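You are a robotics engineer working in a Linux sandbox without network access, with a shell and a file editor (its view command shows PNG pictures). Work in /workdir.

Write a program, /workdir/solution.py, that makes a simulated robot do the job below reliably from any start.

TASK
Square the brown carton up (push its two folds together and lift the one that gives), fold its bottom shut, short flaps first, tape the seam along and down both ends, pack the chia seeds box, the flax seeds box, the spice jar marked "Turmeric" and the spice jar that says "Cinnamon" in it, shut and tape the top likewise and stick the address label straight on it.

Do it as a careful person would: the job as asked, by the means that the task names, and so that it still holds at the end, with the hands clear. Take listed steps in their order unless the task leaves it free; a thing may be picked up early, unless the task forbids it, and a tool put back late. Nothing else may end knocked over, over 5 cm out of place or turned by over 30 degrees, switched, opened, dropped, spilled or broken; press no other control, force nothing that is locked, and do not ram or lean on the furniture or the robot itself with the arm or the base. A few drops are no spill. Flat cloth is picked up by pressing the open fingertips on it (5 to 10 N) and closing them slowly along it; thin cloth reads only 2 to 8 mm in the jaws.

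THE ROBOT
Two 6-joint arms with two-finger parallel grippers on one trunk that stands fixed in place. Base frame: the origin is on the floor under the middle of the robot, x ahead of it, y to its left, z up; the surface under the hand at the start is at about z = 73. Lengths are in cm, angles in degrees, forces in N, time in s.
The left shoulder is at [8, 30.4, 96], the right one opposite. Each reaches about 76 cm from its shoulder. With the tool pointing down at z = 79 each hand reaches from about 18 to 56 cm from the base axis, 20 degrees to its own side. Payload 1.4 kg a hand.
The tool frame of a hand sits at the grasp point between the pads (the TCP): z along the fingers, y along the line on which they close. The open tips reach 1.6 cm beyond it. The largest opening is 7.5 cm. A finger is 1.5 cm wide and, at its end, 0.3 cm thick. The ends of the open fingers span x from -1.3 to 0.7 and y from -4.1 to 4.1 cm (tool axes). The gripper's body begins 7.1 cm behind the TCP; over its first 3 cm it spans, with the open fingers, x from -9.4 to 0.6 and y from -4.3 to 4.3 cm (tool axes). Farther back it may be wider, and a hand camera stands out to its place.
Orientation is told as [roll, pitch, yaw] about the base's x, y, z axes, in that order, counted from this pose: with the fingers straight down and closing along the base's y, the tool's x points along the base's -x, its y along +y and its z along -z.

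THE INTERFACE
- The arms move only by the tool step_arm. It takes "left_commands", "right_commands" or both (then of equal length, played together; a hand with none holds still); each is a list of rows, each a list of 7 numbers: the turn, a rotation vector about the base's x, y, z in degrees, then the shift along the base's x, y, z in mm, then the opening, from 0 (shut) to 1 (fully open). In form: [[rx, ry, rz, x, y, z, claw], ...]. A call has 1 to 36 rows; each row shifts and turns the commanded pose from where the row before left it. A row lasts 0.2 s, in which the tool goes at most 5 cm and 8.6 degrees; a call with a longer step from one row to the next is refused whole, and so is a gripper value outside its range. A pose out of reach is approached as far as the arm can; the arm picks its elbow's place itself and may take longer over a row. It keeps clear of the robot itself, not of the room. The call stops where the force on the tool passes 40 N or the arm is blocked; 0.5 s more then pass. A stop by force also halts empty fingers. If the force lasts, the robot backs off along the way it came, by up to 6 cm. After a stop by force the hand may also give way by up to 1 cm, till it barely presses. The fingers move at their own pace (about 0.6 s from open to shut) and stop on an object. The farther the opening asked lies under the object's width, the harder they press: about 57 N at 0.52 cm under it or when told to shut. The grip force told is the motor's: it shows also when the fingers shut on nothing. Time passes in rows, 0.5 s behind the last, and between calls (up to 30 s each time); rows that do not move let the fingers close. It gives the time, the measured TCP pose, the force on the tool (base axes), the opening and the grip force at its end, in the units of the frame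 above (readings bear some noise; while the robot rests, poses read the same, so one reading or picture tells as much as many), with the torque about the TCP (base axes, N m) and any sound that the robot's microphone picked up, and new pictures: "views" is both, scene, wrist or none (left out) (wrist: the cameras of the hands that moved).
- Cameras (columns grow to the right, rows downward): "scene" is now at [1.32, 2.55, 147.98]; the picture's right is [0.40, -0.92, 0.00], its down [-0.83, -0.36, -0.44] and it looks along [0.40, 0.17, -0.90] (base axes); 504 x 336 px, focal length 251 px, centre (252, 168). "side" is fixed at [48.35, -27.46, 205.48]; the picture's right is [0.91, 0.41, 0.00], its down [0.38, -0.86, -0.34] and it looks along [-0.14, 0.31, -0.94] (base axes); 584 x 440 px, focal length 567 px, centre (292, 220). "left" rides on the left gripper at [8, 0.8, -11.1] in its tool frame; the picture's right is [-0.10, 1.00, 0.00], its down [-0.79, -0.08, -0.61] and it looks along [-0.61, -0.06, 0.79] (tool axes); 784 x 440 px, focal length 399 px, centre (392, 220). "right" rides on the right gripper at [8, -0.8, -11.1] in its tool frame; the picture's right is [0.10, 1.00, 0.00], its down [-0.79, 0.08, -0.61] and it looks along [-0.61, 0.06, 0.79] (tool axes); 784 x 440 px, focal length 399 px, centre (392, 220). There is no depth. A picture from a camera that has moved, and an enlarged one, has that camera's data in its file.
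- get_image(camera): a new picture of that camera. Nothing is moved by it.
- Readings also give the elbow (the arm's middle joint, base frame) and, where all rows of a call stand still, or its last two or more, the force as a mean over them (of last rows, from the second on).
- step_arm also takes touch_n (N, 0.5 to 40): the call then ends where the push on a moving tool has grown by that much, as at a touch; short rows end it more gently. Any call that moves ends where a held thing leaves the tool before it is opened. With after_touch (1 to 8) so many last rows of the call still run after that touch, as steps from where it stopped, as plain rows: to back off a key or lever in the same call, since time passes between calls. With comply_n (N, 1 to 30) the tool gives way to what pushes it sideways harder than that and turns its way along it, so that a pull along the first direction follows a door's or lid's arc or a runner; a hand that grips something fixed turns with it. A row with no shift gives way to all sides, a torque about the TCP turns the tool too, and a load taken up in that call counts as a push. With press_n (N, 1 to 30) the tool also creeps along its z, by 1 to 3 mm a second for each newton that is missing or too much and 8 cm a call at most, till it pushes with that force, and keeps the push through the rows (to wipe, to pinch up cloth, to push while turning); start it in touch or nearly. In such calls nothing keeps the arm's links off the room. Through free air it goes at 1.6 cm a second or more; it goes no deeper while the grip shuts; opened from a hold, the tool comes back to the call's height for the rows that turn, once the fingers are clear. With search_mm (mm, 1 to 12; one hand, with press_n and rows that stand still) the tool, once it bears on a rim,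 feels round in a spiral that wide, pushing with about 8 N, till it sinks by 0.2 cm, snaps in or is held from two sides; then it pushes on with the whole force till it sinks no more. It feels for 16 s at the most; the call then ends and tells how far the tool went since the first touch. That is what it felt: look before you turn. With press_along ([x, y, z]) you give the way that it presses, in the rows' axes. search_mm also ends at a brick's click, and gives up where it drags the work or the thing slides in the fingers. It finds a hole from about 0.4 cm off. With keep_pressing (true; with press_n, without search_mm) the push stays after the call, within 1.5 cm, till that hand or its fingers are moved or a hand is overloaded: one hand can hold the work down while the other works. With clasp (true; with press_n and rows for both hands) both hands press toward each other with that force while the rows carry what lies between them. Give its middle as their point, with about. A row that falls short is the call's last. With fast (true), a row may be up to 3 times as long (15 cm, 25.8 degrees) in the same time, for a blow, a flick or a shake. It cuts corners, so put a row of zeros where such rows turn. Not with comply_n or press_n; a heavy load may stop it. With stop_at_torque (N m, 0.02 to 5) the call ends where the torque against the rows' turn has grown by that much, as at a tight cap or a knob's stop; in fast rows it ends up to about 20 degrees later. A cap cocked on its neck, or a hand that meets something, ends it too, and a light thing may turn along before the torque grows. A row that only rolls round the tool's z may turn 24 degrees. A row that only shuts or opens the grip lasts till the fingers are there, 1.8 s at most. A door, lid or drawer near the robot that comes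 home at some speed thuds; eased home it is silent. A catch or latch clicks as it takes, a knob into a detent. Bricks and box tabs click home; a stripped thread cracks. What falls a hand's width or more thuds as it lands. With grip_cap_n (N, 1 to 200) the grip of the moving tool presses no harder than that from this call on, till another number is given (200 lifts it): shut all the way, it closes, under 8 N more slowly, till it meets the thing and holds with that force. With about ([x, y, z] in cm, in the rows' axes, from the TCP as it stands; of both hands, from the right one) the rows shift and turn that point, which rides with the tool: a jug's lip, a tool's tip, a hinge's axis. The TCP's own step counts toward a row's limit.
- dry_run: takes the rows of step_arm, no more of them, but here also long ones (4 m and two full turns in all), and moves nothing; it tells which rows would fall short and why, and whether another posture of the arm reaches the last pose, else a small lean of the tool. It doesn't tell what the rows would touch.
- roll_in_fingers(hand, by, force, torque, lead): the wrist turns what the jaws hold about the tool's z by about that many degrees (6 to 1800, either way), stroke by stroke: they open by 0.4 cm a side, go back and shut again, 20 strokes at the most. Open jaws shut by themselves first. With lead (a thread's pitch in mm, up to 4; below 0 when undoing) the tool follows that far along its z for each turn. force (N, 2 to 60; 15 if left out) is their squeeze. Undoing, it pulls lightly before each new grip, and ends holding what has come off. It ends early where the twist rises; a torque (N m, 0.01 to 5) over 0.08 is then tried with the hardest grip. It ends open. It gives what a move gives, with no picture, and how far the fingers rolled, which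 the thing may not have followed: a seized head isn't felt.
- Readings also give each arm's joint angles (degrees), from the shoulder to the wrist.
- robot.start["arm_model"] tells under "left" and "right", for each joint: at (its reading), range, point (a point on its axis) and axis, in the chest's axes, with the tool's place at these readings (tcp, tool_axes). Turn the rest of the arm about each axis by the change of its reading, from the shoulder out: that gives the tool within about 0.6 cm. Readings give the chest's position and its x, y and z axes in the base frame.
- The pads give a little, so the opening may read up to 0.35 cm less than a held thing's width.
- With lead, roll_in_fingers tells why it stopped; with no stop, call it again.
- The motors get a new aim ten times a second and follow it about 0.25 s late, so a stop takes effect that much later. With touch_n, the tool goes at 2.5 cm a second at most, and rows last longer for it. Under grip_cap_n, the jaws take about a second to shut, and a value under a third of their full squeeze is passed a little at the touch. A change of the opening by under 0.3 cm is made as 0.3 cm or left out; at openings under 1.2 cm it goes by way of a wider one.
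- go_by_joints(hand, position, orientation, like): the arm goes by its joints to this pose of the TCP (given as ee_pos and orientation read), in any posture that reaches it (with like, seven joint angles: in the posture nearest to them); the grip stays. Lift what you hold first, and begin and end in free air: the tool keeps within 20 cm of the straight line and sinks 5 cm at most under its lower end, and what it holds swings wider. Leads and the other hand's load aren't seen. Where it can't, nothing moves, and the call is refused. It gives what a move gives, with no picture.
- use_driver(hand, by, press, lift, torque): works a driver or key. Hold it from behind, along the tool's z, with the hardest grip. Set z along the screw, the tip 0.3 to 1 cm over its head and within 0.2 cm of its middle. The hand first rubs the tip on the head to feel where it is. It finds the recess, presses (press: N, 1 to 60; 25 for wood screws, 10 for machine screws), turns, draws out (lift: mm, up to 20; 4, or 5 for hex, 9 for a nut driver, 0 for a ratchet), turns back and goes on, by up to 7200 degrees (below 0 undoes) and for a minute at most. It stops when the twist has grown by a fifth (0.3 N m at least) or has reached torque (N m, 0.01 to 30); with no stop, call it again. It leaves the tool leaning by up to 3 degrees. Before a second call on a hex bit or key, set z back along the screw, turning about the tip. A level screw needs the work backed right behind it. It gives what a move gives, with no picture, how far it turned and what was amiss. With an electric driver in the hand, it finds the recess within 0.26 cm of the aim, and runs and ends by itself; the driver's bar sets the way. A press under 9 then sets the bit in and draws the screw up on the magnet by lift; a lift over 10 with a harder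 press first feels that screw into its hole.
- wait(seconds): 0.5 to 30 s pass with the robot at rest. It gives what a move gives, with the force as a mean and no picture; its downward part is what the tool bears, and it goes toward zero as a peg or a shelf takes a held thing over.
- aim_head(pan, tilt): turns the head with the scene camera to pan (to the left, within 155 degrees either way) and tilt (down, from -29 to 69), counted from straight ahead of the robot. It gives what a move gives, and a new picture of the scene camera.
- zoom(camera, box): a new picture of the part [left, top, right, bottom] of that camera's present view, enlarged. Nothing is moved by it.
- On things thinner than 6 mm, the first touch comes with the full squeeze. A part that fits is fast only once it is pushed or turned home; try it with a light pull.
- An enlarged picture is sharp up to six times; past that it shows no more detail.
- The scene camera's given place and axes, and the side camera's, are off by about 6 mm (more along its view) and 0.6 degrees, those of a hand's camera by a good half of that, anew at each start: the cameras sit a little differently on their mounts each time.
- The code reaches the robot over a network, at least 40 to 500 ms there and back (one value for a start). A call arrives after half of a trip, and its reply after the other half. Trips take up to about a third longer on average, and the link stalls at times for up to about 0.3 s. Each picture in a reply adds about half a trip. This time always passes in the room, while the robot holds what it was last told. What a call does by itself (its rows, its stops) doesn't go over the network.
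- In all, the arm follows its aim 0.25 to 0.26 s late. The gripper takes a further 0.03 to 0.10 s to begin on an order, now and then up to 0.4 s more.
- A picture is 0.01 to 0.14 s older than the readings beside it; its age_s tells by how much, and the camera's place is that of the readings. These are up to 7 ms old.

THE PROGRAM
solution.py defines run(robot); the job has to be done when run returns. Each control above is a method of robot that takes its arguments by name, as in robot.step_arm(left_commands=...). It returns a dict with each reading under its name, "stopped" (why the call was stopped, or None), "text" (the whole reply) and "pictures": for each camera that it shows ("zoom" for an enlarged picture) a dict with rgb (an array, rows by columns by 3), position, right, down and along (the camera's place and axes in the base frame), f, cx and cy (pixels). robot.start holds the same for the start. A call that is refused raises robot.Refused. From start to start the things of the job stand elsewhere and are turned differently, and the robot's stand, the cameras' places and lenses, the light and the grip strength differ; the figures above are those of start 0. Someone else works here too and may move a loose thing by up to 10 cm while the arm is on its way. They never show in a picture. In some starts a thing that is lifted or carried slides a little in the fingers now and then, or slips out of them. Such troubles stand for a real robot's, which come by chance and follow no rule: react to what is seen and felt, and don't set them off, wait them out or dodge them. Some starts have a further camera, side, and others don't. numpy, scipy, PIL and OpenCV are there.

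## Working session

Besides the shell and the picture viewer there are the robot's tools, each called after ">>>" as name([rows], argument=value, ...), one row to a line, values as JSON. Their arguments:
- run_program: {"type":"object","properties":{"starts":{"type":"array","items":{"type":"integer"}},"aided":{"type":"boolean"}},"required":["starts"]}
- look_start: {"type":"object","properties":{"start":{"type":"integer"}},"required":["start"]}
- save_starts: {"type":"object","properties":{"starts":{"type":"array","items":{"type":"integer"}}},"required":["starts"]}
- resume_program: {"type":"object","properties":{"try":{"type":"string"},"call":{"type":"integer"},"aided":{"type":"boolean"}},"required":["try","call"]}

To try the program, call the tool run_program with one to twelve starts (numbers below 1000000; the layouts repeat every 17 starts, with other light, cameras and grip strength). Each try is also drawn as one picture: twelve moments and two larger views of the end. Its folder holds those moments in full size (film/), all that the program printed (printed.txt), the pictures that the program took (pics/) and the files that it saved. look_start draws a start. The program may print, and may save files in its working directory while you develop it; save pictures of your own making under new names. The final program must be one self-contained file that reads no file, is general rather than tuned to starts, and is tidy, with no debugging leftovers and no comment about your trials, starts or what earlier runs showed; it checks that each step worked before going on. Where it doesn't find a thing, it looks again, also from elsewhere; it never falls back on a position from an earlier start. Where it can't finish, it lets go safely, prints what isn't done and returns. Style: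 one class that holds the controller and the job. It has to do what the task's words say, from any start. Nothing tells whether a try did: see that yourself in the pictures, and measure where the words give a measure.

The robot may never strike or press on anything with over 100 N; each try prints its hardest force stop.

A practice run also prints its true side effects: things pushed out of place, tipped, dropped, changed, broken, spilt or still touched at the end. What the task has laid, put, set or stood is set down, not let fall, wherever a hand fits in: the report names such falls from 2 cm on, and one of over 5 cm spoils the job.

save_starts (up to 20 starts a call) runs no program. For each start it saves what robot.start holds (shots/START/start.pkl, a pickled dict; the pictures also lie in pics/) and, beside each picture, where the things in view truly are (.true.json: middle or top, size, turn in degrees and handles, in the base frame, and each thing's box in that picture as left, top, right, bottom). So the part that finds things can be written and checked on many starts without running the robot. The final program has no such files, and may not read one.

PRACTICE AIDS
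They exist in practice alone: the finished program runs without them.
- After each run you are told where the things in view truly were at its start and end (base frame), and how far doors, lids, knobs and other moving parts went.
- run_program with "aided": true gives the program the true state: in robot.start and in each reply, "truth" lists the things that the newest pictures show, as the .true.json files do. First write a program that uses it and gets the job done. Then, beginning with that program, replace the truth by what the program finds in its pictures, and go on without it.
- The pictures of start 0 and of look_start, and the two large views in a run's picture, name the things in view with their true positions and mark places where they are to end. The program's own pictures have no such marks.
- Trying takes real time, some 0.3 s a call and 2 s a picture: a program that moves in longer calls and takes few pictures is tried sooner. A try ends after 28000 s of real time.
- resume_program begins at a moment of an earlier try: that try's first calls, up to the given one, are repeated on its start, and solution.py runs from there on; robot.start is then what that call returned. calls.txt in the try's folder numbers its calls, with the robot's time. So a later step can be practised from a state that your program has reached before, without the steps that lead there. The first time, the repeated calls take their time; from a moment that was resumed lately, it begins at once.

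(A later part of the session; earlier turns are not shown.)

```bash
cd /workdir; cat > /tmp/b.py <<'E'
import sys,re; sys.path.insert(0,'/workdir')
from S import *
none=np.zeros((0,4))
names=['finger']*30+['plate']*12+['motor']*3+['boom']*4+['cam','swivel','swivel2','wrist']+['f1','f2','f3','f4','f5']+['elbow']+['u1','u2','u3','u4']
groups=list(dict.fromkeys(names)); idx=np.array([groups.index(n) for n in names])
def G(ql,qr):
    cl,rl=arm_balls('left',ql,4,none); cr,rr=arm_balls('right',qr,4,none)
    g=np.linalg.norm(cl[:,None]-cr[None],axis=-1)-rl[:,None]-rr
    out=np.full((len(groups),len(groups)),99.)
    np.minimum.at(out,(idx[:,None]+0*idx,idx[None]+0*idx[:,None]),g); return out
pos=[];neg=[]
for f in ('runs/059_start3/dry.pkl','runs/060_start3/dry.pkl'):
  for Q,t in fetch(f):
    m=re.findall(r'row (\d+): ([^;]*)',t)
    if t.startswith('every'): neg+=[G(Q['left'][k],Q['right'][k]) for k in (25,30,35)]
    if not m: continue
    k,why=min((int(a),w) for a,w in m)
    if 'other arm' in why and k>12:
        pos.append(G(Q['left'][k-1],Q['right'][k-1])); neg.append(G(Q['left'][k-2],Q['right'][k-2]))
pos=np.array(pos);neg=np.array(neg); print(len(pos),len(neg))
def gap(A,v): return (A-v[:,None]-v).min((1,2))
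def cost(v): return 30*np.maximum(gap(pos,v),0).sum()+np.maximum(-gap(neg,v),0).sum()
rng=np.random.default_rng(0); v=np.ones(len(groups))*1.5; c=cost(v)
for i in range(6000):
    w=v+rng.normal(0,.4,len(v))*(rng.random(len(v))<.2); w=np.maximum(w,-.5); d=cost(w)
    if d<=c: v,c=w,d
print(dict(zip(groups,v.round(1))),c); print(np.sort(gap(pos,v))[-12:].round(1), np.percentile(gap(neg,v),[1,10,50]))
g=(pos-v[:,None]-v)
for k in np.argsort(-gap(pos,v))[:8]:
    i,j=np.unravel_index(g[k].argmin(),g[k].shape); print(groups[i],groups[j],g[k].min().round(1))
E
python3 /tmp/b.py; cat dev/t7.py
```

```text
376 1645
{'finger': np.float64(-0.5), 'plate': np.float64(-0.1), 'motor': np.float64(-0.5), 'boom': np.float64(-0.5), 'cam': np.float64(-0.5), 'swivel': np.float64(-0.3), 'swivel2': np.float64(1.0), 'wrist': np.float64(1.2), 'f1': np.float64(1.2), 'f2': np.float64(0.8), 'f3': np.float64(-0.5), 'f4': np.float64(2.7), 'f5': np.float64(-0.5), 'elbow': np.float64(0.4), 'u1': np.float64(-0.1), 'u2': np.float64(-0.4), 'u3': np.float64(-0.5), 'u4': np.float64(0.2)} 2367.079844547834
[0.4 0.5 0.5 0.6 0.6 0.6 0.6 0.6 0.7 0.7 0.9 1.1] [-4.85 -3.41 -0.81]
finger swivel2 1.1
finger f4 0.9
finger swivel2 0.7
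swivel2 f4 0.7
f4 plate 0.6
swivel2 f4 0.6
finger swivel2 0.6
f2 wrist 0.6
import re
def run(robot):
    b = Dev(robot); rng = np.random.default_rng(1); out = []; none = np.zeros((0, 4))
    q0 = {h: inverse(h, b.told[h])[0] for h in SIDE}
    def pool(h):
        n = 8000
        fr = tool(unit(rng.uniform((-.3, -1.5, -1), (1.5, 1.5, 0), (n, 3))), rng.normal(size=(n, 3)), rng.uniform((25, -25, 80), (55, 25, 120), (n, 3)))
        a, slack = inverse(h, fr); return a[(np.minimum(a - LOWER, UPPER - a).min(1) > 14) & (slack > 2)]
    P = {h: pool(h) for h in SIDE}
    def gap(ql, qr):
        cl, rl = arm_balls('left', ql, 4, none); cr, rr = arm_balls('right', qr, 4, none)
        return (np.linalg.norm(cl[..., :, None, :] - cr[..., None, :, :], axis=-1) - rl[:, None] - rr).min((-1, -2))
    while len(out) < 300:
        q = {h: P[h][rng.integers(len(P[h]))] for h in SIDE}
        if gap(q['left'], q['right']) > -2: continue
        t = np.linspace(0, 1, 101)[:, None]
        g = gap(*(q0[h] + (q[h] - q0[h]) * t for h in SIDE)); a = np.argmax(g < 11); c = np.argmax(g < -2)
        cl, rl = arm_balls('left', q0['left'] + (q['left'] - q0['left']) * c / 100, 4, none); cr, rr = arm_balls('right', q0['right'] + (q['right'] - q0['right']) * c / 100, 4, none)
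        gg = np.linalg.norm(cl[:, None] - cr[None], axis=-1) - rl[:, None] - rr
        if max(np.unravel_index(gg.argmin(), gg.shape)) < 55: continue
        ts = np.r_[np.linspace(0, a / 100, 13)[1:], np.linspace(a / 100, c / 100, 25)[1:]][:, None]
        Q = {h: q0[h] + (q[h] - q0[h]) * ts for h in SIDE}; rows = {}
        for h in SIDE:
            fr = forward(h, Q[h])[0]; be = np.concatenate([b.told[h][None], fr[:-1]])
            rows[h + '_commands'] = np.c_[between(be, fr), 10 * (fr - be)[:, :3, 3], np.full(36, .53)].tolist()
        try: text = robot.dry_run(**rows)['text']
        except robot.Refused as e: text = 'REFUSED ' + str(e)
        out.append((Q, text))
        if 0: print(text[:500])
    keep('dry', out)
```

```bash
cd /workdir; cat > /tmp/c.py <<'E'
import sys,re; sys.path.insert(0,'/workdir')
from S import *
pos=[];neg=[]
for f in ('runs/059_start3/dry.pkl','runs/060_start3/dry.pkl'):
  for Q,t in fetch(f):
    m=re.findall(r'row (\d+): ([^;]*)',t)
    if t.startswith('every'): neg+=[(Q['left'][k],Q['right'][k]) for k in (35,)]
    if not m: continue
    k,why=min((int(a),w) for a,w in m)
    if 'other arm' in why and k>12:
        pos.append((Q['left'][k-1],Q['right'][k-1])); neg.append((Q['left'][k-2],Q['right'][k-2]))
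pos=np.array(pos);neg=np.array(neg)
none=np.zeros((0,4))
def B(h,q,v):
    c,r=arm_balls(h,q,4,none); fr,p,ax=forward(h,q)
    sh,el,wr,sw=(p[:,k] for k in (1,2,3,4))
    u=unit(wr-el); n=np.cross(u,ax[:,1]); up=ax[:,4]*SIDE[h]; z=fr[:,:3,2]; uu=unit(el-sh); nu=np.cross(uu,ax[:,1])
    f0=el+u*v[0]+n*v[1]; f1=wr+u*v[2]+n*v[3]
    L=[f0+(f1-f0)*t for t in np.linspace(0,1,8)]; R=list(np.linspace(v[4],v[5],8))
    L+=[sw+up*v[6]+z*v[7], wr+(sw-wr)*.5+up*v[9], el+nu*v[11]+uu*v[12], sh+(el-sh)*.7, sh+(el-sh)*.4]; R+=[v[8],v[10],v[13],v[14],v[14]]
    k=[0,1,8,9,16,17,24,25]+list(range(30,50))
    return np.concatenate([c[:,k],np.stack(L,1)],1), np.r_[r[k]+v[15],R]
def gap(A,v):
    cl,rl=B('left',A[:,0],v); cr,rr=B('right',A[:,1],v)
    d=np.sqrt(np.maximum((cl**2).sum(-1)[:,:,None]+(cr**2).sum(-1)[:,None]-2*cl@cr.transpose(0,2,1),0))
    return (d-rl[:,None]-rr).min((1,2))
v=np.array([2,4,0,0,5.5,5,2,0,5,1,5,0,0,5.5,4.6,-.3])
def res(v): return np.r_[3*np.maximum(gap(pos,v),0),np.maximum(-gap(neg,v),0)]
for s in range(3):
    r=least_squares(res,v+np.random.default_rng(s).normal(0,1,16)*(s>0),diff_step=1e-2,max_nfev=25,loss='soft_l1'); print(r.x.round(1),r.cost, np.sort(gap(pos,r.x))[-8:].round(1), np.percentile(gap(neg,r.x),[1,10,50]).round(1))
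E
time python3 /tmp/c.py
```

```text
[ -3.9   8.8   0.8  -0.3   4.    4.7   8.1   0.9   2.8   3.9   4.5 -28.1 -19.3   1.1   6.   -0.7] 702.9279294980366 [2.2 2.3 2.5 2.5 2.8 3.  3.1 3.2] [-4.3 -2.7 -0.5]
[-3.4  9.3 -0.5  0.2  3.4  4.8  6.6  0.2  3.5  7.2  3.   1.5 -5.3  6.4  2.7 -0.7] 707.2621934415399 [2.6 2.6 2.6 2.8 3.3 3.3 4.2 4.4] [-4.  -2.5 -0.5]
[ 1.3  9.2  0.5 -0.2  2.6  4.7  8.8  0.6  2.5  3.5  4.3 -2.2  5.5  5.7  4.8 -0.6] 679.2155914462537 [2.2 2.2 2.3 2.3 2.3 2.5 2.5 2.5] [-4.2 -2.6 -0.5]
real	0m29.293s
user	0m32.536s
sys	0m2.630s
```

```bash
cd /workdir; python3 - <<'E'
import re
p='src/a_geometry.py'; s=open(p).read()
s=s.replace("""    + [(x, 0, -12.3, .6) for x in (0, 2, 4, 6)] + [(8.6, 0, -12, 1.9)])
""","""    + [(x, 0, -12.3, .6) for x in (0, 2, 4, 6)] + [(8.6, 0, -12, 1.9)])
# The radii of the balls along an arm from wrist to shoulder, and how much more room the controller keeps between arms.
LINK_RADII = np.array([3.6, 4, 4.2, 4.2, 4.2, 4.2, 4.4, 4.8, 5.5, 4.6, 4.6, 4.8, 6.5])
LINK_MARGINS = np.array([0, 1, 1.2, 1.2, 1, 1.5, 2.8, 2.4, 2, .5, 0, 0, 0])
""")
s=s.replace("""    radii = [3.6, 4, 4.2, 4.2, 4.2, 4.2, 4.4, 4.8, 5.5, 4.6, 4.6, 4.8, 6.5]
    return np.concatenate([apply(frame, local), np.stack(links, -2)], -2), np.r_[sizes, radii]
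""","""    return np.concatenate([apply(frame, local), np.stack(links, -2)], -2), np.r_[sizes, LINK_RADII]


def widened(radii):
    return np.r_[radii[:-len(LINK_RADII)], LINK_RADII + LINK_MARGINS]
""")
open(p,'w').write(s)
p='src/c_control.py'; s=open(p).read()
s=s.replace("other = self.balls(OTHER[hand]) if other is None else other","other = self.along(OTHER[hand], self.aim[OTHER[hand]][0]) if other is None else other")
s=s.replace("([(centres, radii, *other)] if other else [])","([(centres, widened(radii), *other)] if other else [])")
s=s.replace("""        return self.balls(hand, self.solve(hand, frames)[0], opening)
""","""        centres, radii = self.balls(hand, self.solve(hand, frames)[0], opening)
        return centres, widened(radii)
""")
open(p,'w').write(s)
E
cat S.py; ls runs/057_start5/*.pkl; cat runs/058*/printed.txt | cut -c1-400 | head -30; cat tools/mock3.py
```

```text
"""from S import * : the program's code for offline work"""
import glob as _g, sys as _s
_src=''.join(open(f).read() for f in sorted(_g.glob('/workdir/src/[a-y]_*.py')))+'\n\nSTATE=None\n'+open('/workdir/dev/wrap.py').read()
open('/tmp/S_src.py','w').write(_src)
exec(compile(_src,'/tmp/S_src.py','exec'))
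import glob, json, os, sys
from PIL import Image
def loadpic(f):
    d=json.load(open(f.replace('.png','.json')))
    d={k:(np.array(v) if isinstance(v,list) else v) for k,v in d.items()}
    d['rgb']=np.array(Image.open(f).convert('RGB')); return d
def sheet(ims,cols,scale=1,out='/workdir/view/a.png'):
    ims=[cv2.resize(i,None,fx=scale,fy=scale,interpolation=cv2.INTER_AREA if scale<1 else cv2.INTER_CUBIC) for i in ims]
    ims=[i if i.ndim==3 else np.dstack([i]*3) for i in ims]
    h=max(i.shape[0] for i in ims); w=max(i.shape[1] for i in ims); rows=-(-len(ims)//cols)
    M=np.zeros((h*rows,w*cols,3),np.uint8)
    for k,i in enumerate(ims): M[k//cols*h:k//cols*h+i.shape[0],k%cols*w:k%cols*w+i.shape[1]]=i
    Image.fromarray(M).save(out)
def label(im,t): 
    im=np.ascontiguousarray(im); cv2.putText(im,str(t),(3,22),0,.8,(0,0,0),4); cv2.putText(im,str(t),(3,22),0,.8,(255,255,0),2); return im
if os.path.exists('/workdir/view/a.png'): os.remove('/workdir/view/a.png')
def truth(s):
    T={}
    for f in glob.glob(f'/workdir/shots/{s%17}/pics/*.true.json'):
        for t in json.load(open(f))['things']:
            if t not in T.setdefault(t['name'],[]) and all(t.get('centre')!=u.get('centre') for u in T[t['name']]): T[t['name']].append(t)
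    return T
def latest(s,name): return fetch(sorted(glob.glob(f'/workdir/runs/*_start{s}/{name}.pkl'))[-1])
def draw(pic,model,values,im=None,col=(0,255,255),crop=3):
    im=pic['rgb'].copy() if im is None else im; edges,solids=model(np.array(values,float))
    P=np.concatenate([np.linspace(a,b,max(2,int(np.linalg.norm(b-a)/.45))) for a,b in edges])
    P=P[~hidden(pic['position'],P,solids+pic.get('solids',[]),pic.get('balls'))]; uv=project(pic,P)
    for u,v in uv:
        if 0<=u<im.shape[1]-1 and 0<=v<im.shape[0]-1: im[int(round(v)),int(round(u))]=col; 
    if crop is None: return im
    m=crop*pic['f']/80; lo=np.maximum(uv.min(0)-m,0).astype(int); hi=(uv.max(0)+m).astype(int)
    return im[lo[1]:hi[1],lo[0]:hi[0]]
class Still:
    def __init__(s,start): s.start=pickle.load(open(f'/workdir/shots/{start%17}/start.pkl','rb'))
runs/057_start5/st_0225_held.pkl
runs/057_start5/st_0236_mid.pkl
runs/057_start5/st_0241_edge.pkl
runs/057_start5/st_0245_far.pkl
   far [-6.73 -0.19  1.19] tilt -45 [0.77 0.39 1.2 ] heard: rip, rip, ripheard: rip, rip [([37.1, -20.0, 84.4], -63.0)]
[245] STOP ['right hand out of reach, approached as far as the arm can: row 4 (row 4: the arm would meet the other arm; short by 0.5 cm and 1.0 degrees)', "left joints allow a turn about the tool's z of: [70.0, 0.0]", "right joints allow a turn about the tool's z of: [150.0, -90.0]"]
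   left now [28.5, 53.5, 0.0, 61.9, 51.3, 47.6, 111.8] F [1.0, 0.1, 15.7]
[[  1.  28.  59.  67.  56.  60. 112.   5.]
 [  2.  28.  59.  67.  56.  60. 112.   5.]
 [  3.  28.  59.  67.  56.  60. 112.   5.]
 [  4.  28.  59.  67.  56.  60. 112.   5.]
 [  5.  28.  59.  67.  56.  60. 112.   5.]
 [  6.  28.  59.  67.  56.  60. 112.   5.]
 [  7.  28.  59.  67.  56.  60. 112.   5.]
 [  8.  28.  59.  67.  56.  60. 112.   5.]
 [  9.  28.  59.  67.  56.  60. 112.   5.]
 [ 10.  28.  59.  67.  56.  60. 112.   5.]
 [ 11.  28.  59.  67.  56.  60. 112.   5.]
 [ 12.  28.  59.  67.  56.  60. 112.   5.]]
   right now [71.5, -0.7, 0.0, 118.6, -8.7, 148.1, -31.0] F [-0.7, -2.5, 0.0]
[[  1.  70.  -3. 120.  -9. 144. -27.  21.]
 [  2.  71.  -2. 120. -10. 146. -28.  20.]
 [  3.  72.  -1. 119. -11. 147. -29.  20.]
 [  4.  73.   1. 119. -12. 148. -30.  20.]
 [  5.  73.   2. 119. -13. 149. -31.  20.]
 [  6.  74.   3. 119. -14. 150. -32.  20.]
 [  7.  75.   4. 118. -15. 151. -33.  20.]
 [  8.  75.   6. 118. -16. 152. -34.  20.]
 [  9.  76.   7. 118. -17. 153. -35.  20.]
 [ 10.  77.   8. 117. -18. 154. -36.  20.]
 [ 11.  77.   8. 117. -18. 154. -36.  20.]
 [ 12.  77.   8. 117. -18. 154. -36.  20.]]
Traceback (most recent call last):
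"""runs a dev function against a robot that only follows its commands; vision is replaced by the stored overview"""
import sys; sys.path.insert(0,'/workdir')
from S import *
class M:
    def __init__(s,start):
        s.st=pickle.load(open(f'/workdir/shots/{start}/start.pkl','rb')); s.t=0
        s.P={h:(np.array(s.st[h+'_ee_pos']),Rotation.from_euler('xyz',s.st[h+'_orientation'],degrees=True).as_matrix()@DOWN) for h in SIDE}; s.w={'left':7.49,'right':7.49}; s.start=s.rep()
    def rep(s):
        p=s.st['pictures']; r={'stopped':None,'text':'','truth':[],'clock':s.t,'pictures':dict(p,zoom=p['scene'])}
        for h,(p,R) in s.P.items(): r.update({h+'_ee_pos':p,h+'_orientation':Rotation.from_matrix(R@DOWN).as_euler('xyz',degrees=True),h+'_contact_force':[0,0,0],h+'_ft_torque':[0,0,0],h+'_gripper_width':s.w[h]})
        return r
    def step_arm(s,**k):
        for h in s.P:
            rows=k.get(h+'_commands',[]); assert len(rows)<=36
            for r in rows:
                assert np.linalg.norm(r[:3])<8.6 and np.linalg.norm(r[3:6])<50
                p,R=s.P[h]; s.P[h]=(p+np.array(r[3:6])/10,Rotation.from_rotvec(r[:3],degrees=True).as_matrix()@R); s.w[h]=7.49*r[6]
        s.t+=.8+.2*max(len(k.get(h+'_commands',[])) for h in SIDE); return s.rep()
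    def __getattr__(s,n): return lambda **k:s.rep()
class Mock(Dev):
    def __init__(s,start):
        super().__init__(M(start)); s.s=start
        f=f'/tmp/mock{start}.pkl'
        if not os.path.exists(f):
            o=latest(start,'overview'); s.head=o; s.park(); s.take_tone_of_wood(o); s.find_furniture(o); super().find_flat_carton(o); super().find_gun(o)
            for n in THINGS: super().find_thing(n,o)
            del s.solids['unknown']; d={k:v for k,v in s.__dict__.items() if k in('solids','things','carton','wood','table_edge')}; d['head']=dict(o,rgb=o['rgb'][:9,:9],fields={}); pickle.dump(d,open(f,'wb'))
        else: s.park()
        s.__dict__.update(pickle.load(open(f,'rb')))
    def survey(s): pass
    def mark(s,tag): pass
    def mine(s,*a): pass
    def tell(s,*a,**k): pass
    def note(s,*a):
        if s.verbose: super().note(*a)
    def overview(s): return {}
    def take_flap(s,hand,way,gap): s.travel(hand,way[0],gap); s.move(hand,way[1]); s.grip(hand,.3)
    def snap(s,*a): pass
    def look(s,*a,**k): return {}
    def find_flat_carton(s,p): pass
    def find_gun(s,p): pass
    def find_thing(s,*a): pass
    def measure_carton(s,*a,**k): s.park(); return 1
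    def feel_for_strip(s,e,o): s.move('left',e); return e
if os.path.exists('/workdir/dev/mockmore.py'): exec(open('/workdir/dev/mockmore.py').read())
if __name__=='__main__':
    src=open(sys.argv[1]).read().replace('Dev(robot)','robot').replace('b.verbose = True','b.verbose = VERB'); VERB=len(sys.argv)==3; exec(src)
    for st in map(int,sys.argv[2:]):
        b=Mock(st); t=time.time()
        try: run(b); print(st,'mock ok t=%.0f cpu=%.0f'%(b.robot.t,time.time()-t))
        except Trouble as e: print(st,'TROUBLE',e,[f.name for f in traceback.extract_tb(sys.exc_info()[2])[2:]])
```

```bash
cd /workdir; cat > /tmp/d.py <<'E'
import sys; sys.path.insert(0,'/workdir'); sys.argv=['x']
exec(open('tools/mock3.py').read().split("if __name__")[0])
b=Mock(5); d=fetch('runs/057_start5/st_0236_mid.pkl'); d.pop('reading'); b.__dict__.update(d); b.verbose=True
for h in SIDE: b.robot.P[h]=(b.told[h][:3,3],b.told[h][:3,:3])
print(carton_top(b.carton)[:3,3], yaw_of(b.carton['frame']))
import copy
aim=copy.deepcopy(b.aim); told=copy.deepcopy(b.told)
for g in (-58,-50,-45):
    b.aim=copy.deepcopy(aim); b.told=copy.deepcopy(told)
    for h in SIDE: b.robot.P[h]=(b.told[h][:3,3],b.told[h][:3,:3])
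    B = b.roller_way([(1, 1, 0, 0, 0), (-4, 1, -20, 0, 0), (-8.3, 1, -45, 0, 0), (-11, 1, g, 0, 0), (-10.4, -5, g, 0, 0), (-10.4, -5, -35, 0, 0)])
    print(b.solve('right',np.array([f for f,_ in B])))
    try:
        dn=b.hold_edge(b.gun_sweep(B)); print(g, (np.linalg.inv(carton_top(b.carton))@dn).round(2))
    except Trouble as e: print(g,e)
E
python3 /tmp/d.py
```

```text
[ 43.19 -16.84  89.45] -62.64101176130426
(array([[  6.72, -18.72, 119.59,  10.31,  70.17,  -6.9 ],
       [ 42.07, -20.81, 122.48,   8.41, 109.93, -13.5 ],
       [ 70.23,  -1.38, 118.38,  -2.05, 143.87, -25.71],
       [ 78.56,  13.46, 112.52,  -8.95, 155.11, -34.34],
       [ 78.11,  19.09, 120.78, -23.28, 154.71, -34.82],
       [ 67.32,  -2.5 , 126.82,  -9.06, 138.13, -16.81]]), array([56.55, 53.66, 26.1 , 14.86, 15.26, 31.83]))
  why left #21 -0.52: margin -3@0 q=[  42.   37.   72.   47.   72. -121.] jump 7 room -4.3@0 (solid 4.9 ball 11/63 at [45. -7. 95.] box [ 46. -15.  89.] [8.8 0.2 3.2]) z=[ 0.11 -0.49 -0.87] x=[ 0.98  0.21 -0.  ]
  why left #350 -0.54: margin -3@0 q=[38. 75. 14. 40. 57. 22.] jump 13 room -8.0@0 (solid 3.7 ball 49/63 at [42. -6. 95.] box [ 46. -15.  89.] [8.8 0.2 3.2]) z=[ 0.18 -0.83 -0.53] x=[-0.77  0.21 -0.6 ]
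-58 found no way to steady the carton
(array([[  6.72, -18.72, 119.59,  10.31,  70.17,  -6.9 ],
       [ 42.07, -20.81, 122.48,   8.41, 109.93, -13.5 ],
       [ 70.23,  -1.38, 118.38,  -2.05, 143.87, -25.71],
       [ 75.71,   6.85, 113.  ,  -2.47, 150.28, -27.08],
       [ 75.19,  11.22, 122.84, -17.09, 149.82, -27.55],
       [ 67.32,  -2.5 , 126.82,  -9.06, 138.13, -16.81]]), array([56.55, 53.66, 26.1 , 19.69, 20.15, 31.83]))
  why left #21 -0.52: margin -3@0 q=[  42.   37.   72.   47.   72. -121.] jump 7 room -4.3@1 (solid 1.7 ball 11/63 at [45. -7. 92.] box [ 46. -15.  89.] [8.8 0.2 3.2]) z=[ 0.11 -0.49 -0.87] x=[ 0.98  0.21 -0.  ]
  why left #350 -0.54: margin -3@0 q=[38. 75. 14. 40. 57. 22.] jump 13 room -7.4@1 (solid 0.7 ball 49/63 at [42. -6. 92.] box [ 46. -15.  89.] [8.8 0.2 3.2]) z=[ 0.18 -0.83 -0.53] x=[-0.77  0.21 -0.6 ]
-50 found no way to steady the carton
(array([[  6.72, -18.72, 119.59,  10.31,  70.17,  -6.9 ],
       [ 42.07, -20.81, 122.48,   8.41, 109.93, -13.5 ],
       [ 70.23,  -1.38, 118.38,  -2.05, 143.87, -25.71],
       [ 73.52,   2.84, 113.48,   0.71, 146.82, -23.17],
       [ 72.95,   6.47, 124.16, -13.98, 146.32, -23.64],
       [ 67.32,  -2.5 , 126.82,  -9.06, 138.13, -16.81]]), array([56.55, 53.66, 26.1 , 23.15, 23.65, 31.83]))
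  why left #21 -0.52: margin -3@0 q=[  42.   37.   72.   47.   72. -121.] jump 7 room -4.5@0 (solid 4.9 ball 11/63 at [45. -7. 95.] box [ 46. -15.  89.] [8.8 0.2 3.2]) z=[ 0.11 -0.49 -0.87] x=[ 0.98  0.21 -0.  ]
  why left #350 -0.54: margin -3@0 q=[38. 75. 14. 40. 57. 22.] jump 13 room -6.4@0 (solid 3.7 ball 49/63 at [42. -6. 95.] box [ 46. -15.  89.] [8.8 0.2 3.2]) z=[ 0.18 -0.83 -0.53] x=[-0.77  0.21 -0.6 ]
-45 found no way to steady the carton
```

```bash
cd /workdir; ls runs/057_start5 runs/057_start5/pics | head -60
```

```text
runs/057_start5:
calls.txt
film
film.png
pics
printed.txt
solution.py
st_0225_held.pkl
st_0236_mid.pkl
st_0241_edge.pkl
st_0245_far.pkl

runs/057_start5/pics:
265_scene.json
265_scene.png
273_scene.json
273_scene.png
274_zoom.json
274_zoom.png
276_scene.json
276_scene.png
278_scene.json
278_scene.png
280_scene.json
280_scene.png
282_scene.json
282_scene.png
284_scene.json
284_scene.png
285_zoom.json
285_zoom.png
290_scene.json
290_scene.png
293_scene.json
293_scene.png
294_zoom.json
294_zoom.png
```

View /workdir/runs/057_start5/film.png

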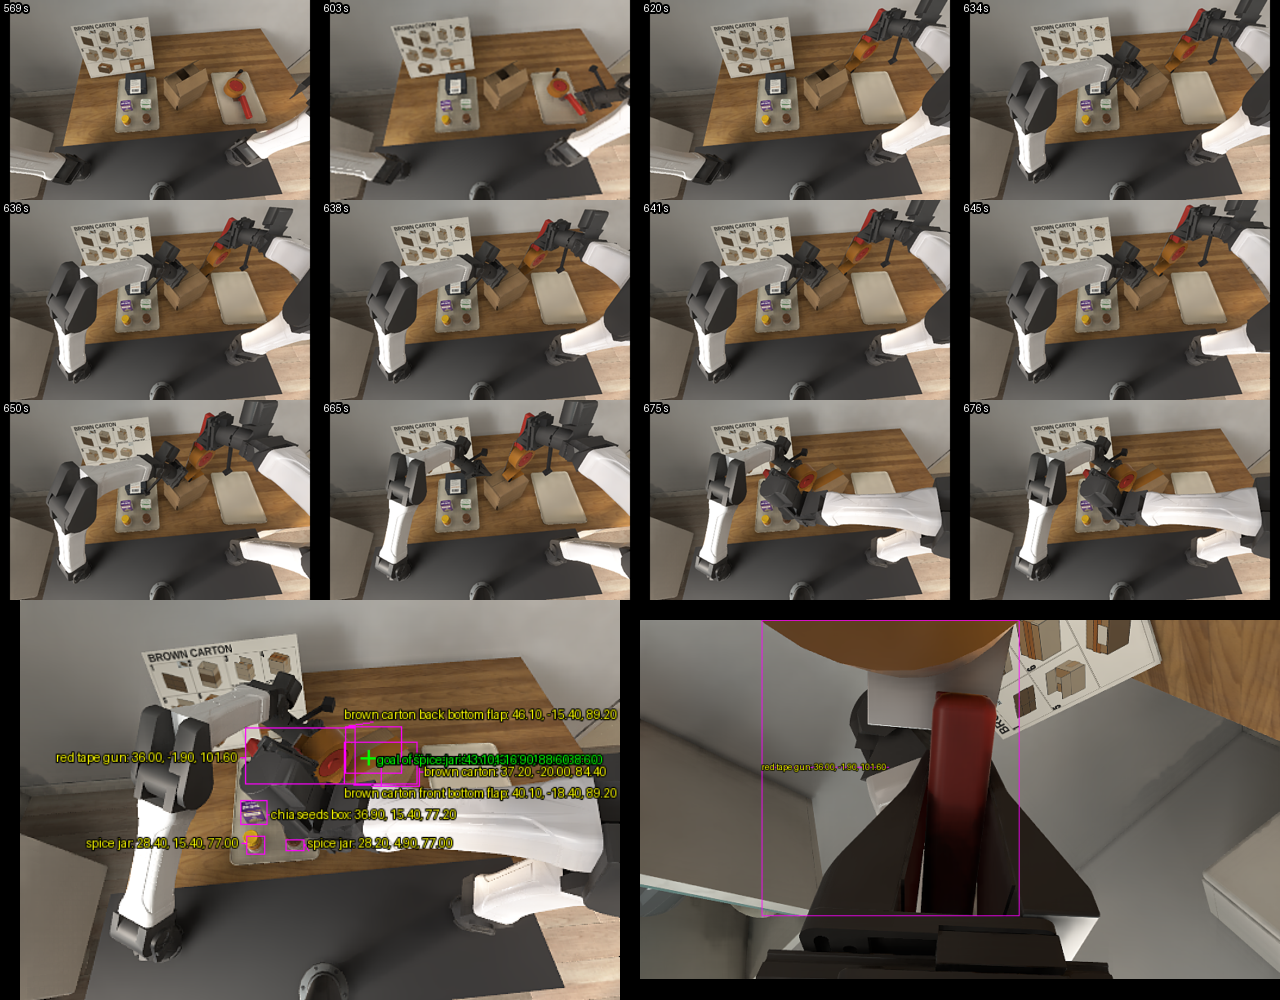

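```bash
cd /workdir; ls runs/057_start5/film runs/056_start5/pics | head -50; cat runs/057_start5/printed.txt | cut -c1-260
```

```text
runs/056_start5/pics:
233_scene.json
233_scene.png
234_zoom.json
234_zoom.png
235_zoom.json
235_zoom.png
236_zoom.json
236_zoom.png
237_zoom.json
237_zoom.png
238_scene.json
238_scene.png
250_zoom.json
250_zoom.png
251_zoom.json
251_zoom.png
252_zoom.json
252_zoom.png
253_zoom.json
253_zoom.png
254_scene.json
254_scene.png
261_zoom.json
261_zoom.png
262_scene.json
262_scene.png

runs/057_start5/film:
00_569s.png
01_603s.png
02_620s.png
03_634s.png
04_636s.png
05_638s.png
06_641s.png
07_645s.png
08_650s.png
09_665s.png
10_675s.png
11_676s.png
  hold the long flaps ok 3/6  why left #2 1.00: margin 48@0 q=[ 47.  32.  70.  35.  78. -11.] jump 7 room 3.9@5 (solid 10.5 ball 49/63 at [34.  2. 93.] box [37.  5. 77.] [2.7 1.7 3.6]) z=[ 0.32 -0.63 -0.71] x=[-0.32  0.63 -0.71]
[224] held C=[37.1, -20.0, 84.4] yaw -63.0 tilt 90 backB=90 frontB=90 leftB=90 rightB=90
[225] held t=634 real=19 cpu=1
   near [12.53  0.05 -4.99] [ 0.32  0.85 -4.7 ]  [227]  C=[37.1, -20.0, 84.4] yaw -63.0 tilt 90 backB=90 frontB=90 leftB=90 rightB=90
   wall [10.05  0.08 -4.93] [ 4.87 -0.6  -3.  ] heard: rip [229]  C=[37.1, -20.0, 84.4] yaw -63.0 tilt 90 backB=90 frontB=90 leftB=90 rightB=90
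   up [10.05 -0.1  -1.12] [ 5.78  0.95 -5.5 ] heard: rip [231]  C=[37.1, -20.0, 84.4] yaw -63.0 tilt 90 backB=90 frontB=90 leftB=90 rightB=90
   edge [ 6.9  -0.33  1.01] [-0.04  0.36  1.2 ] heard: rip [233]  C=[37.1, -20.0, 84.4] yaw -63.0 tilt 90 backB=90 frontB=90 leftB=90 rightB=90
   mid [ 0.25 -0.12  0.99] [-0.04  0.13  1.3 ] heard: rip, rip [235]  C=[37.1, -20.0, 84.4] yaw -63.0 tilt 90 backB=90 frontB=90 leftB=90 rightB=90
[236] mid t=649 real=51 cpu=1
  steady the carton ok 3/360  why left #47 0.40: margin 6@1 q=[ 28.  53.  64.  48.  46. 112.] jump 6 room 0.5@1 (solid 0.5 ball 8/63 at [46. -5. 90.] box [ 49. -14.  84.] [9.  0.2 4.8]) z=[-0.15 -0.69 -0.71] x=[-0.15 -0.69  0.71]
[241] edge held C=[37.1, -20.0, 84.4] yaw -63.0 tilt 90 backB=90 frontB=90 leftB=90 rightB=90
[241] edge t=665 real=76 cpu=1
   far [-11.1    0.16  -1.61] [-1.42  0.74 -2.4 ] heard: rip, rip, rip, ripheard: rip, rip [244]  C=[37.2, -20.0, 84.4] yaw -63.0 tilt 90 backB=90 frontB=90 leftB=90 rightB=90
[245] far t=675 real=90 cpu=1
```

```bash
cd /workdir; cat dev/mockmore.py; nproc; cat > /tmp/scan.py <<'E'
import sys; sys.path.insert(0,'/workdir'); sys.argv=['x']
exec(open('tools/mock3.py').read().split("if __name__")[0])
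from multiprocessing import Pool
def one(a):
    top,x,y,yaw=a
    b=Mock(5); b.solids['tape gun']=[]
    b.carton={'frame':standing(x,y,yaw,top-HEIGHT/2-BOARD),'skew':90,'upper':np.full(4,90.),'lower':np.full(4,0. if top>85 else 90.)}
    if top<85:
        for n in list(THINGS)[1:]: b.solids[n]=[]
    b.load['right']=gun_load(gun_grip(1,TAPING_LEAN,-5.8))
    A=b.roller_way([(13.5,-5,5,0,0),(10.4,-5,5,0,0),(9.6,1.8,5,0,0),(1,1,0,0,0)])
    B=b.roller_way([(1,1,0,0,0),(-4,1,-20,0,0),(-8.3,1,-45,0,0),(-11,1,-58,0,0),(-10.4,-5,-58,0,0),(-10.4,-5,-35,0,0),(-13,-4,-35,0,0)])
    r=b.rate('right',np.array([[f for f,_ in A+B]]),b.obstacles(['carton']),other=(),opening=2.2)[0]
    if r<-.3: return a,r,-9,-9
    out=[]
    def ch(what,hand,c,o,cost=0,**k):
        an,m=b.solve(hand,c); ok=m.min(1)>5
        out.append(np.minimum(b.clearance(hand,an[ok],o if 'long' in what else b.obstacles(['carton']),**k).min(1),5).max() if ok.any() else -9); raise Trouble()
    b.choose=ch
    for f,w in ((b.hold_long_flaps,A),(b.hold_edge,B)):
        try: f(b.gun_sweep(w))
        except Trouble: pass
    return a,r,*out
J=[(t,x,y,yaw) for t in (89.5,83.3) for yaw in (-62,-50,-40,-30,-20,-10,0) for y in (-10,-16,-22) for x in (40,44,48,52)]
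R=Pool(4).map(one,J)
for i in range(0,len(R),4): print(R[i][0][0],R[i][0][3],R[i][0][2],' | '.join('%5.1f %4.1f %4.1f'%r[1:] for r in R[i:i+4]))
E
time python3 /tmp/scan.py
```

```text
def stand(s, x=39.5, y=-16, yaw=-90, upper=(0,0,0,0), lower=(0,0,0,0)):
    s.carton = dict(frame=standing(x, y, yaw, 84.3 if lower[0] < 45 else TABLE + HEIGHT/2 + BOARD), skew=90, upper=np.array(upper, float), lower=np.array(lower, float))
Mock.stand = stand
Mock.pin_strip = lambda s, e, o: (s.move('left', e), e)[1]
2
89.5 -62 -10   1.0  3.6 -1.6 |   1.0  3.6 -3.0 |   1.0  3.6 -4.6 |   1.0  3.6 -4.9
89.5 -62 -16   1.0  3.6  0.1 |   1.0  3.6 -0.9 |   1.0  3.6 -2.1 |   1.0  3.6 -3.3
89.5 -62 -22   1.0  3.6  0.6 |   1.0  3.6 -0.6 |   1.0  3.6 -1.8 |   1.0  3.6 -3.7
89.5 -50 -10   1.0  3.6  2.7 |   1.0  3.6  1.8 |   1.0  3.6  0.6 |   1.0  3.6 -0.6
89.5 -50 -16   1.0  3.6  3.4 |   1.0  3.6  2.7 |   1.0  3.6  1.6 |   1.0  3.6  0.5
89.5 -50 -22   1.0  3.6  3.4 |   1.0  3.6  2.7 |   1.0  3.6  2.7 |   1.0  3.6 -0.6
89.5 -40 -10   0.4  3.6  3.5 |   1.0  3.6  3.4 |   1.0  3.6  2.7 |   1.0  3.6  2.7
89.5 -40 -16   0.4  3.6  3.5 |   1.0  3.6  3.4 |   1.0  3.6  3.0 |   1.0  3.6  2.7
89.5 -40 -22   1.0  3.6  3.4 |   1.0  3.6  3.4 |   1.0  3.6  2.7 |  -0.7 -9.0 -9.0
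89.5 -30 -10  -0.9 -9.0 -9.0 |   1.0  3.6  3.5 |   1.0  3.6  3.4 |  -1.7 -9.0 -9.0
89.5 -30 -16   0.9  3.6  3.9 |   1.0  3.6  3.6 |   0.3  3.6  3.4 |  -2.9 -9.0 -9.0
89.5 -30 -22   0.4  3.6  3.9 |   0.2  3.6  3.5 |  -1.9 -9.0 -9.0 |  -5.1 -9.0 -9.0
89.5 -20 -10   1.0  3.4  3.9 |   0.9  3.6  3.9 |  -2.4 -9.0 -9.0 |  -6.0 -9.0 -9.0
89.5 -20 -16   0.2  3.4  3.9 |  -0.7 -9.0 -9.0 |  -4.0 -9.0 -9.0 |  -7.5 -9.0 -9.0
89.5 -20 -22  -1.7 -9.0 -9.0 |  -3.5 -9.0 -9.0 |  -6.6 -9.0 -9.0 |  -9.9 -9.0 -9.0
89.5 -10 -10  -0.0  2.4  3.7 |  -3.4 -9.0 -9.0 |  -7.1 -9.0 -9.0 | -10.8 -9.0 -9.0
89.5 -10 -16  -2.0 -9.0 -9.0 |  -5.3 -9.0 -9.0 |  -8.9 -9.0 -9.0 | -12.4 -9.0 -9.0
89.5 -10 -22  -5.6 -9.0 -9.0 |  -7.9 -9.0 -9.0 | -11.3 -9.0 -9.0 | -14.8 -9.0 -9.0
89.5 0 -10  -4.5 -9.0 -9.0 |  -8.2 -9.0 -9.0 | -12.0 -9.0 -9.0 | -15.8 -9.0 -9.0
89.5 0 -16  -6.3 -9.0 -9.0 |  -9.9 -9.0 -9.0 | -13.6 -9.0 -9.0 | -17.3 -9.0 -9.0
89.5 0 -22  -9.6 -9.0 -9.0 | -11.8 -9.0 -9.0 | -15.4 -9.0 -9.0 | -19.0 -9.0 -9.0
83.3 -62 -10   0.2  3.6  0.2 |   1.0  3.6 -1.5 |  -0.1  2.6 -2.3 |  -0.2  1.9 -4.2
83.3 -62 -16   0.2  3.6  0.6 |   1.0  3.6  0.0 |   1.0  3.6 -1.2 |   1.0  1.9 -2.4
83.3 -62 -22   0.2  3.6  2.0 |   1.0  3.6  0.6 |   1.0  3.6 -0.6 |   1.0  3.6 -2.1
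83.3 -50 -10  -1.6 -9.0 -9.0 |   1.0  3.6  2.7 |   1.0  3.6  1.7 |   0.9  2.3  0.6
83.3 -50 -16  -1.6 -9.0 -9.0 |   1.0  3.6  2.7 |   1.0  3.6  2.7 |   1.0  3.6  0.6
83.3 -50 -22  -1.6 -9.0 -9.0 |   1.0  3.6  2.9 |   1.0  3.6  2.7 |   1.0  3.6  0.6
83.3 -40 -10  -1.6 -9.0 -9.0 |   0.8  3.6  3.0 |   1.0  3.6  2.7 |   1.0  3.6  2.7
83.3 -40 -16  -1.6 -9.0 -9.0 |   0.8  3.6  3.3 |   1.0  3.6  2.7 |   1.0  3.6  2.7
83.3 -40 -22  -1.6 -9.0 -9.0 |   0.5  3.6  3.4 |   0.7  3.6  2.7 |   1.0  3.6  2.7
83.3 -30 -10  -1.6 -9.0 -9.0 |  -0.0  3.6  3.4 |   1.0  3.6  2.8 |   0.7  3.6  2.7
83.3 -30 -16  -1.6 -9.0 -9.0 |  -0.0  3.6  3.5 |   0.5  3.6  3.4 |  -0.6 -9.0 -9.0
83.3 -30 -22  -1.0 -9.0 -9.0 |  -1.2 -9.0 -9.0 |  -1.0 -9.0 -9.0 |  -2.8 -9.0 -9.0
83.3 -20 -10  -1.6 -9.0 -9.0 |  -0.0  3.6  3.5 |   0.0  3.6  3.4 |  -3.8 -9.0 -9.0
83.3 -20 -16  -1.2 -9.0 -9.0 |  -1.4 -9.0 -9.0 |  -1.6 -9.0 -9.0 |  -5.3 -9.0 -9.0
83.3 -20 -22  -1.5 -9.0 -9.0 |  -3.5 -9.0 -9.0 |  -4.2 -9.0 -9.0 |  -7.7 -9.0 -9.0
83.3 -10 -10  -1.4 -9.0 -9.0 |  -1.5 -9.0 -9.0 |  -4.8 -9.0 -9.0 |  -8.6 -9.0 -9.0
83.3 -10 -16  -3.3 -9.0 -9.0 |  -3.9 -9.0 -9.0 |  -6.6 -9.0 -9.0 | -10.3 -9.0 -9.0
83.3 -10 -22  -4.4 -9.0 -9.0 |  -6.3 -9.0 -9.0 |  -9.1 -9.0 -9.0 | -12.7 -9.0 -9.0
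83.3 0 -10  -4.5 -9.0 -9.0 |  -5.9 -9.0 -9.0 |  -9.8 -9.0 -9.0 | -13.7 -9.0 -9.0
83.3 0 -16  -7.8 -9.0 -9.0 |  -7.6 -9.0 -9.0 | -11.4 -9.0 -9.0 | -15.2 -9.0 -9.0
83.3 0 -22  -9.6 -9.0 -9.0 | -10.2 -9.0 -9.0 | -13.3 -9.0 -9.0 | -17.0 -9.0 -9.0
real	0m7.260s
user	0m10.018s
sys	0m3.428s
```

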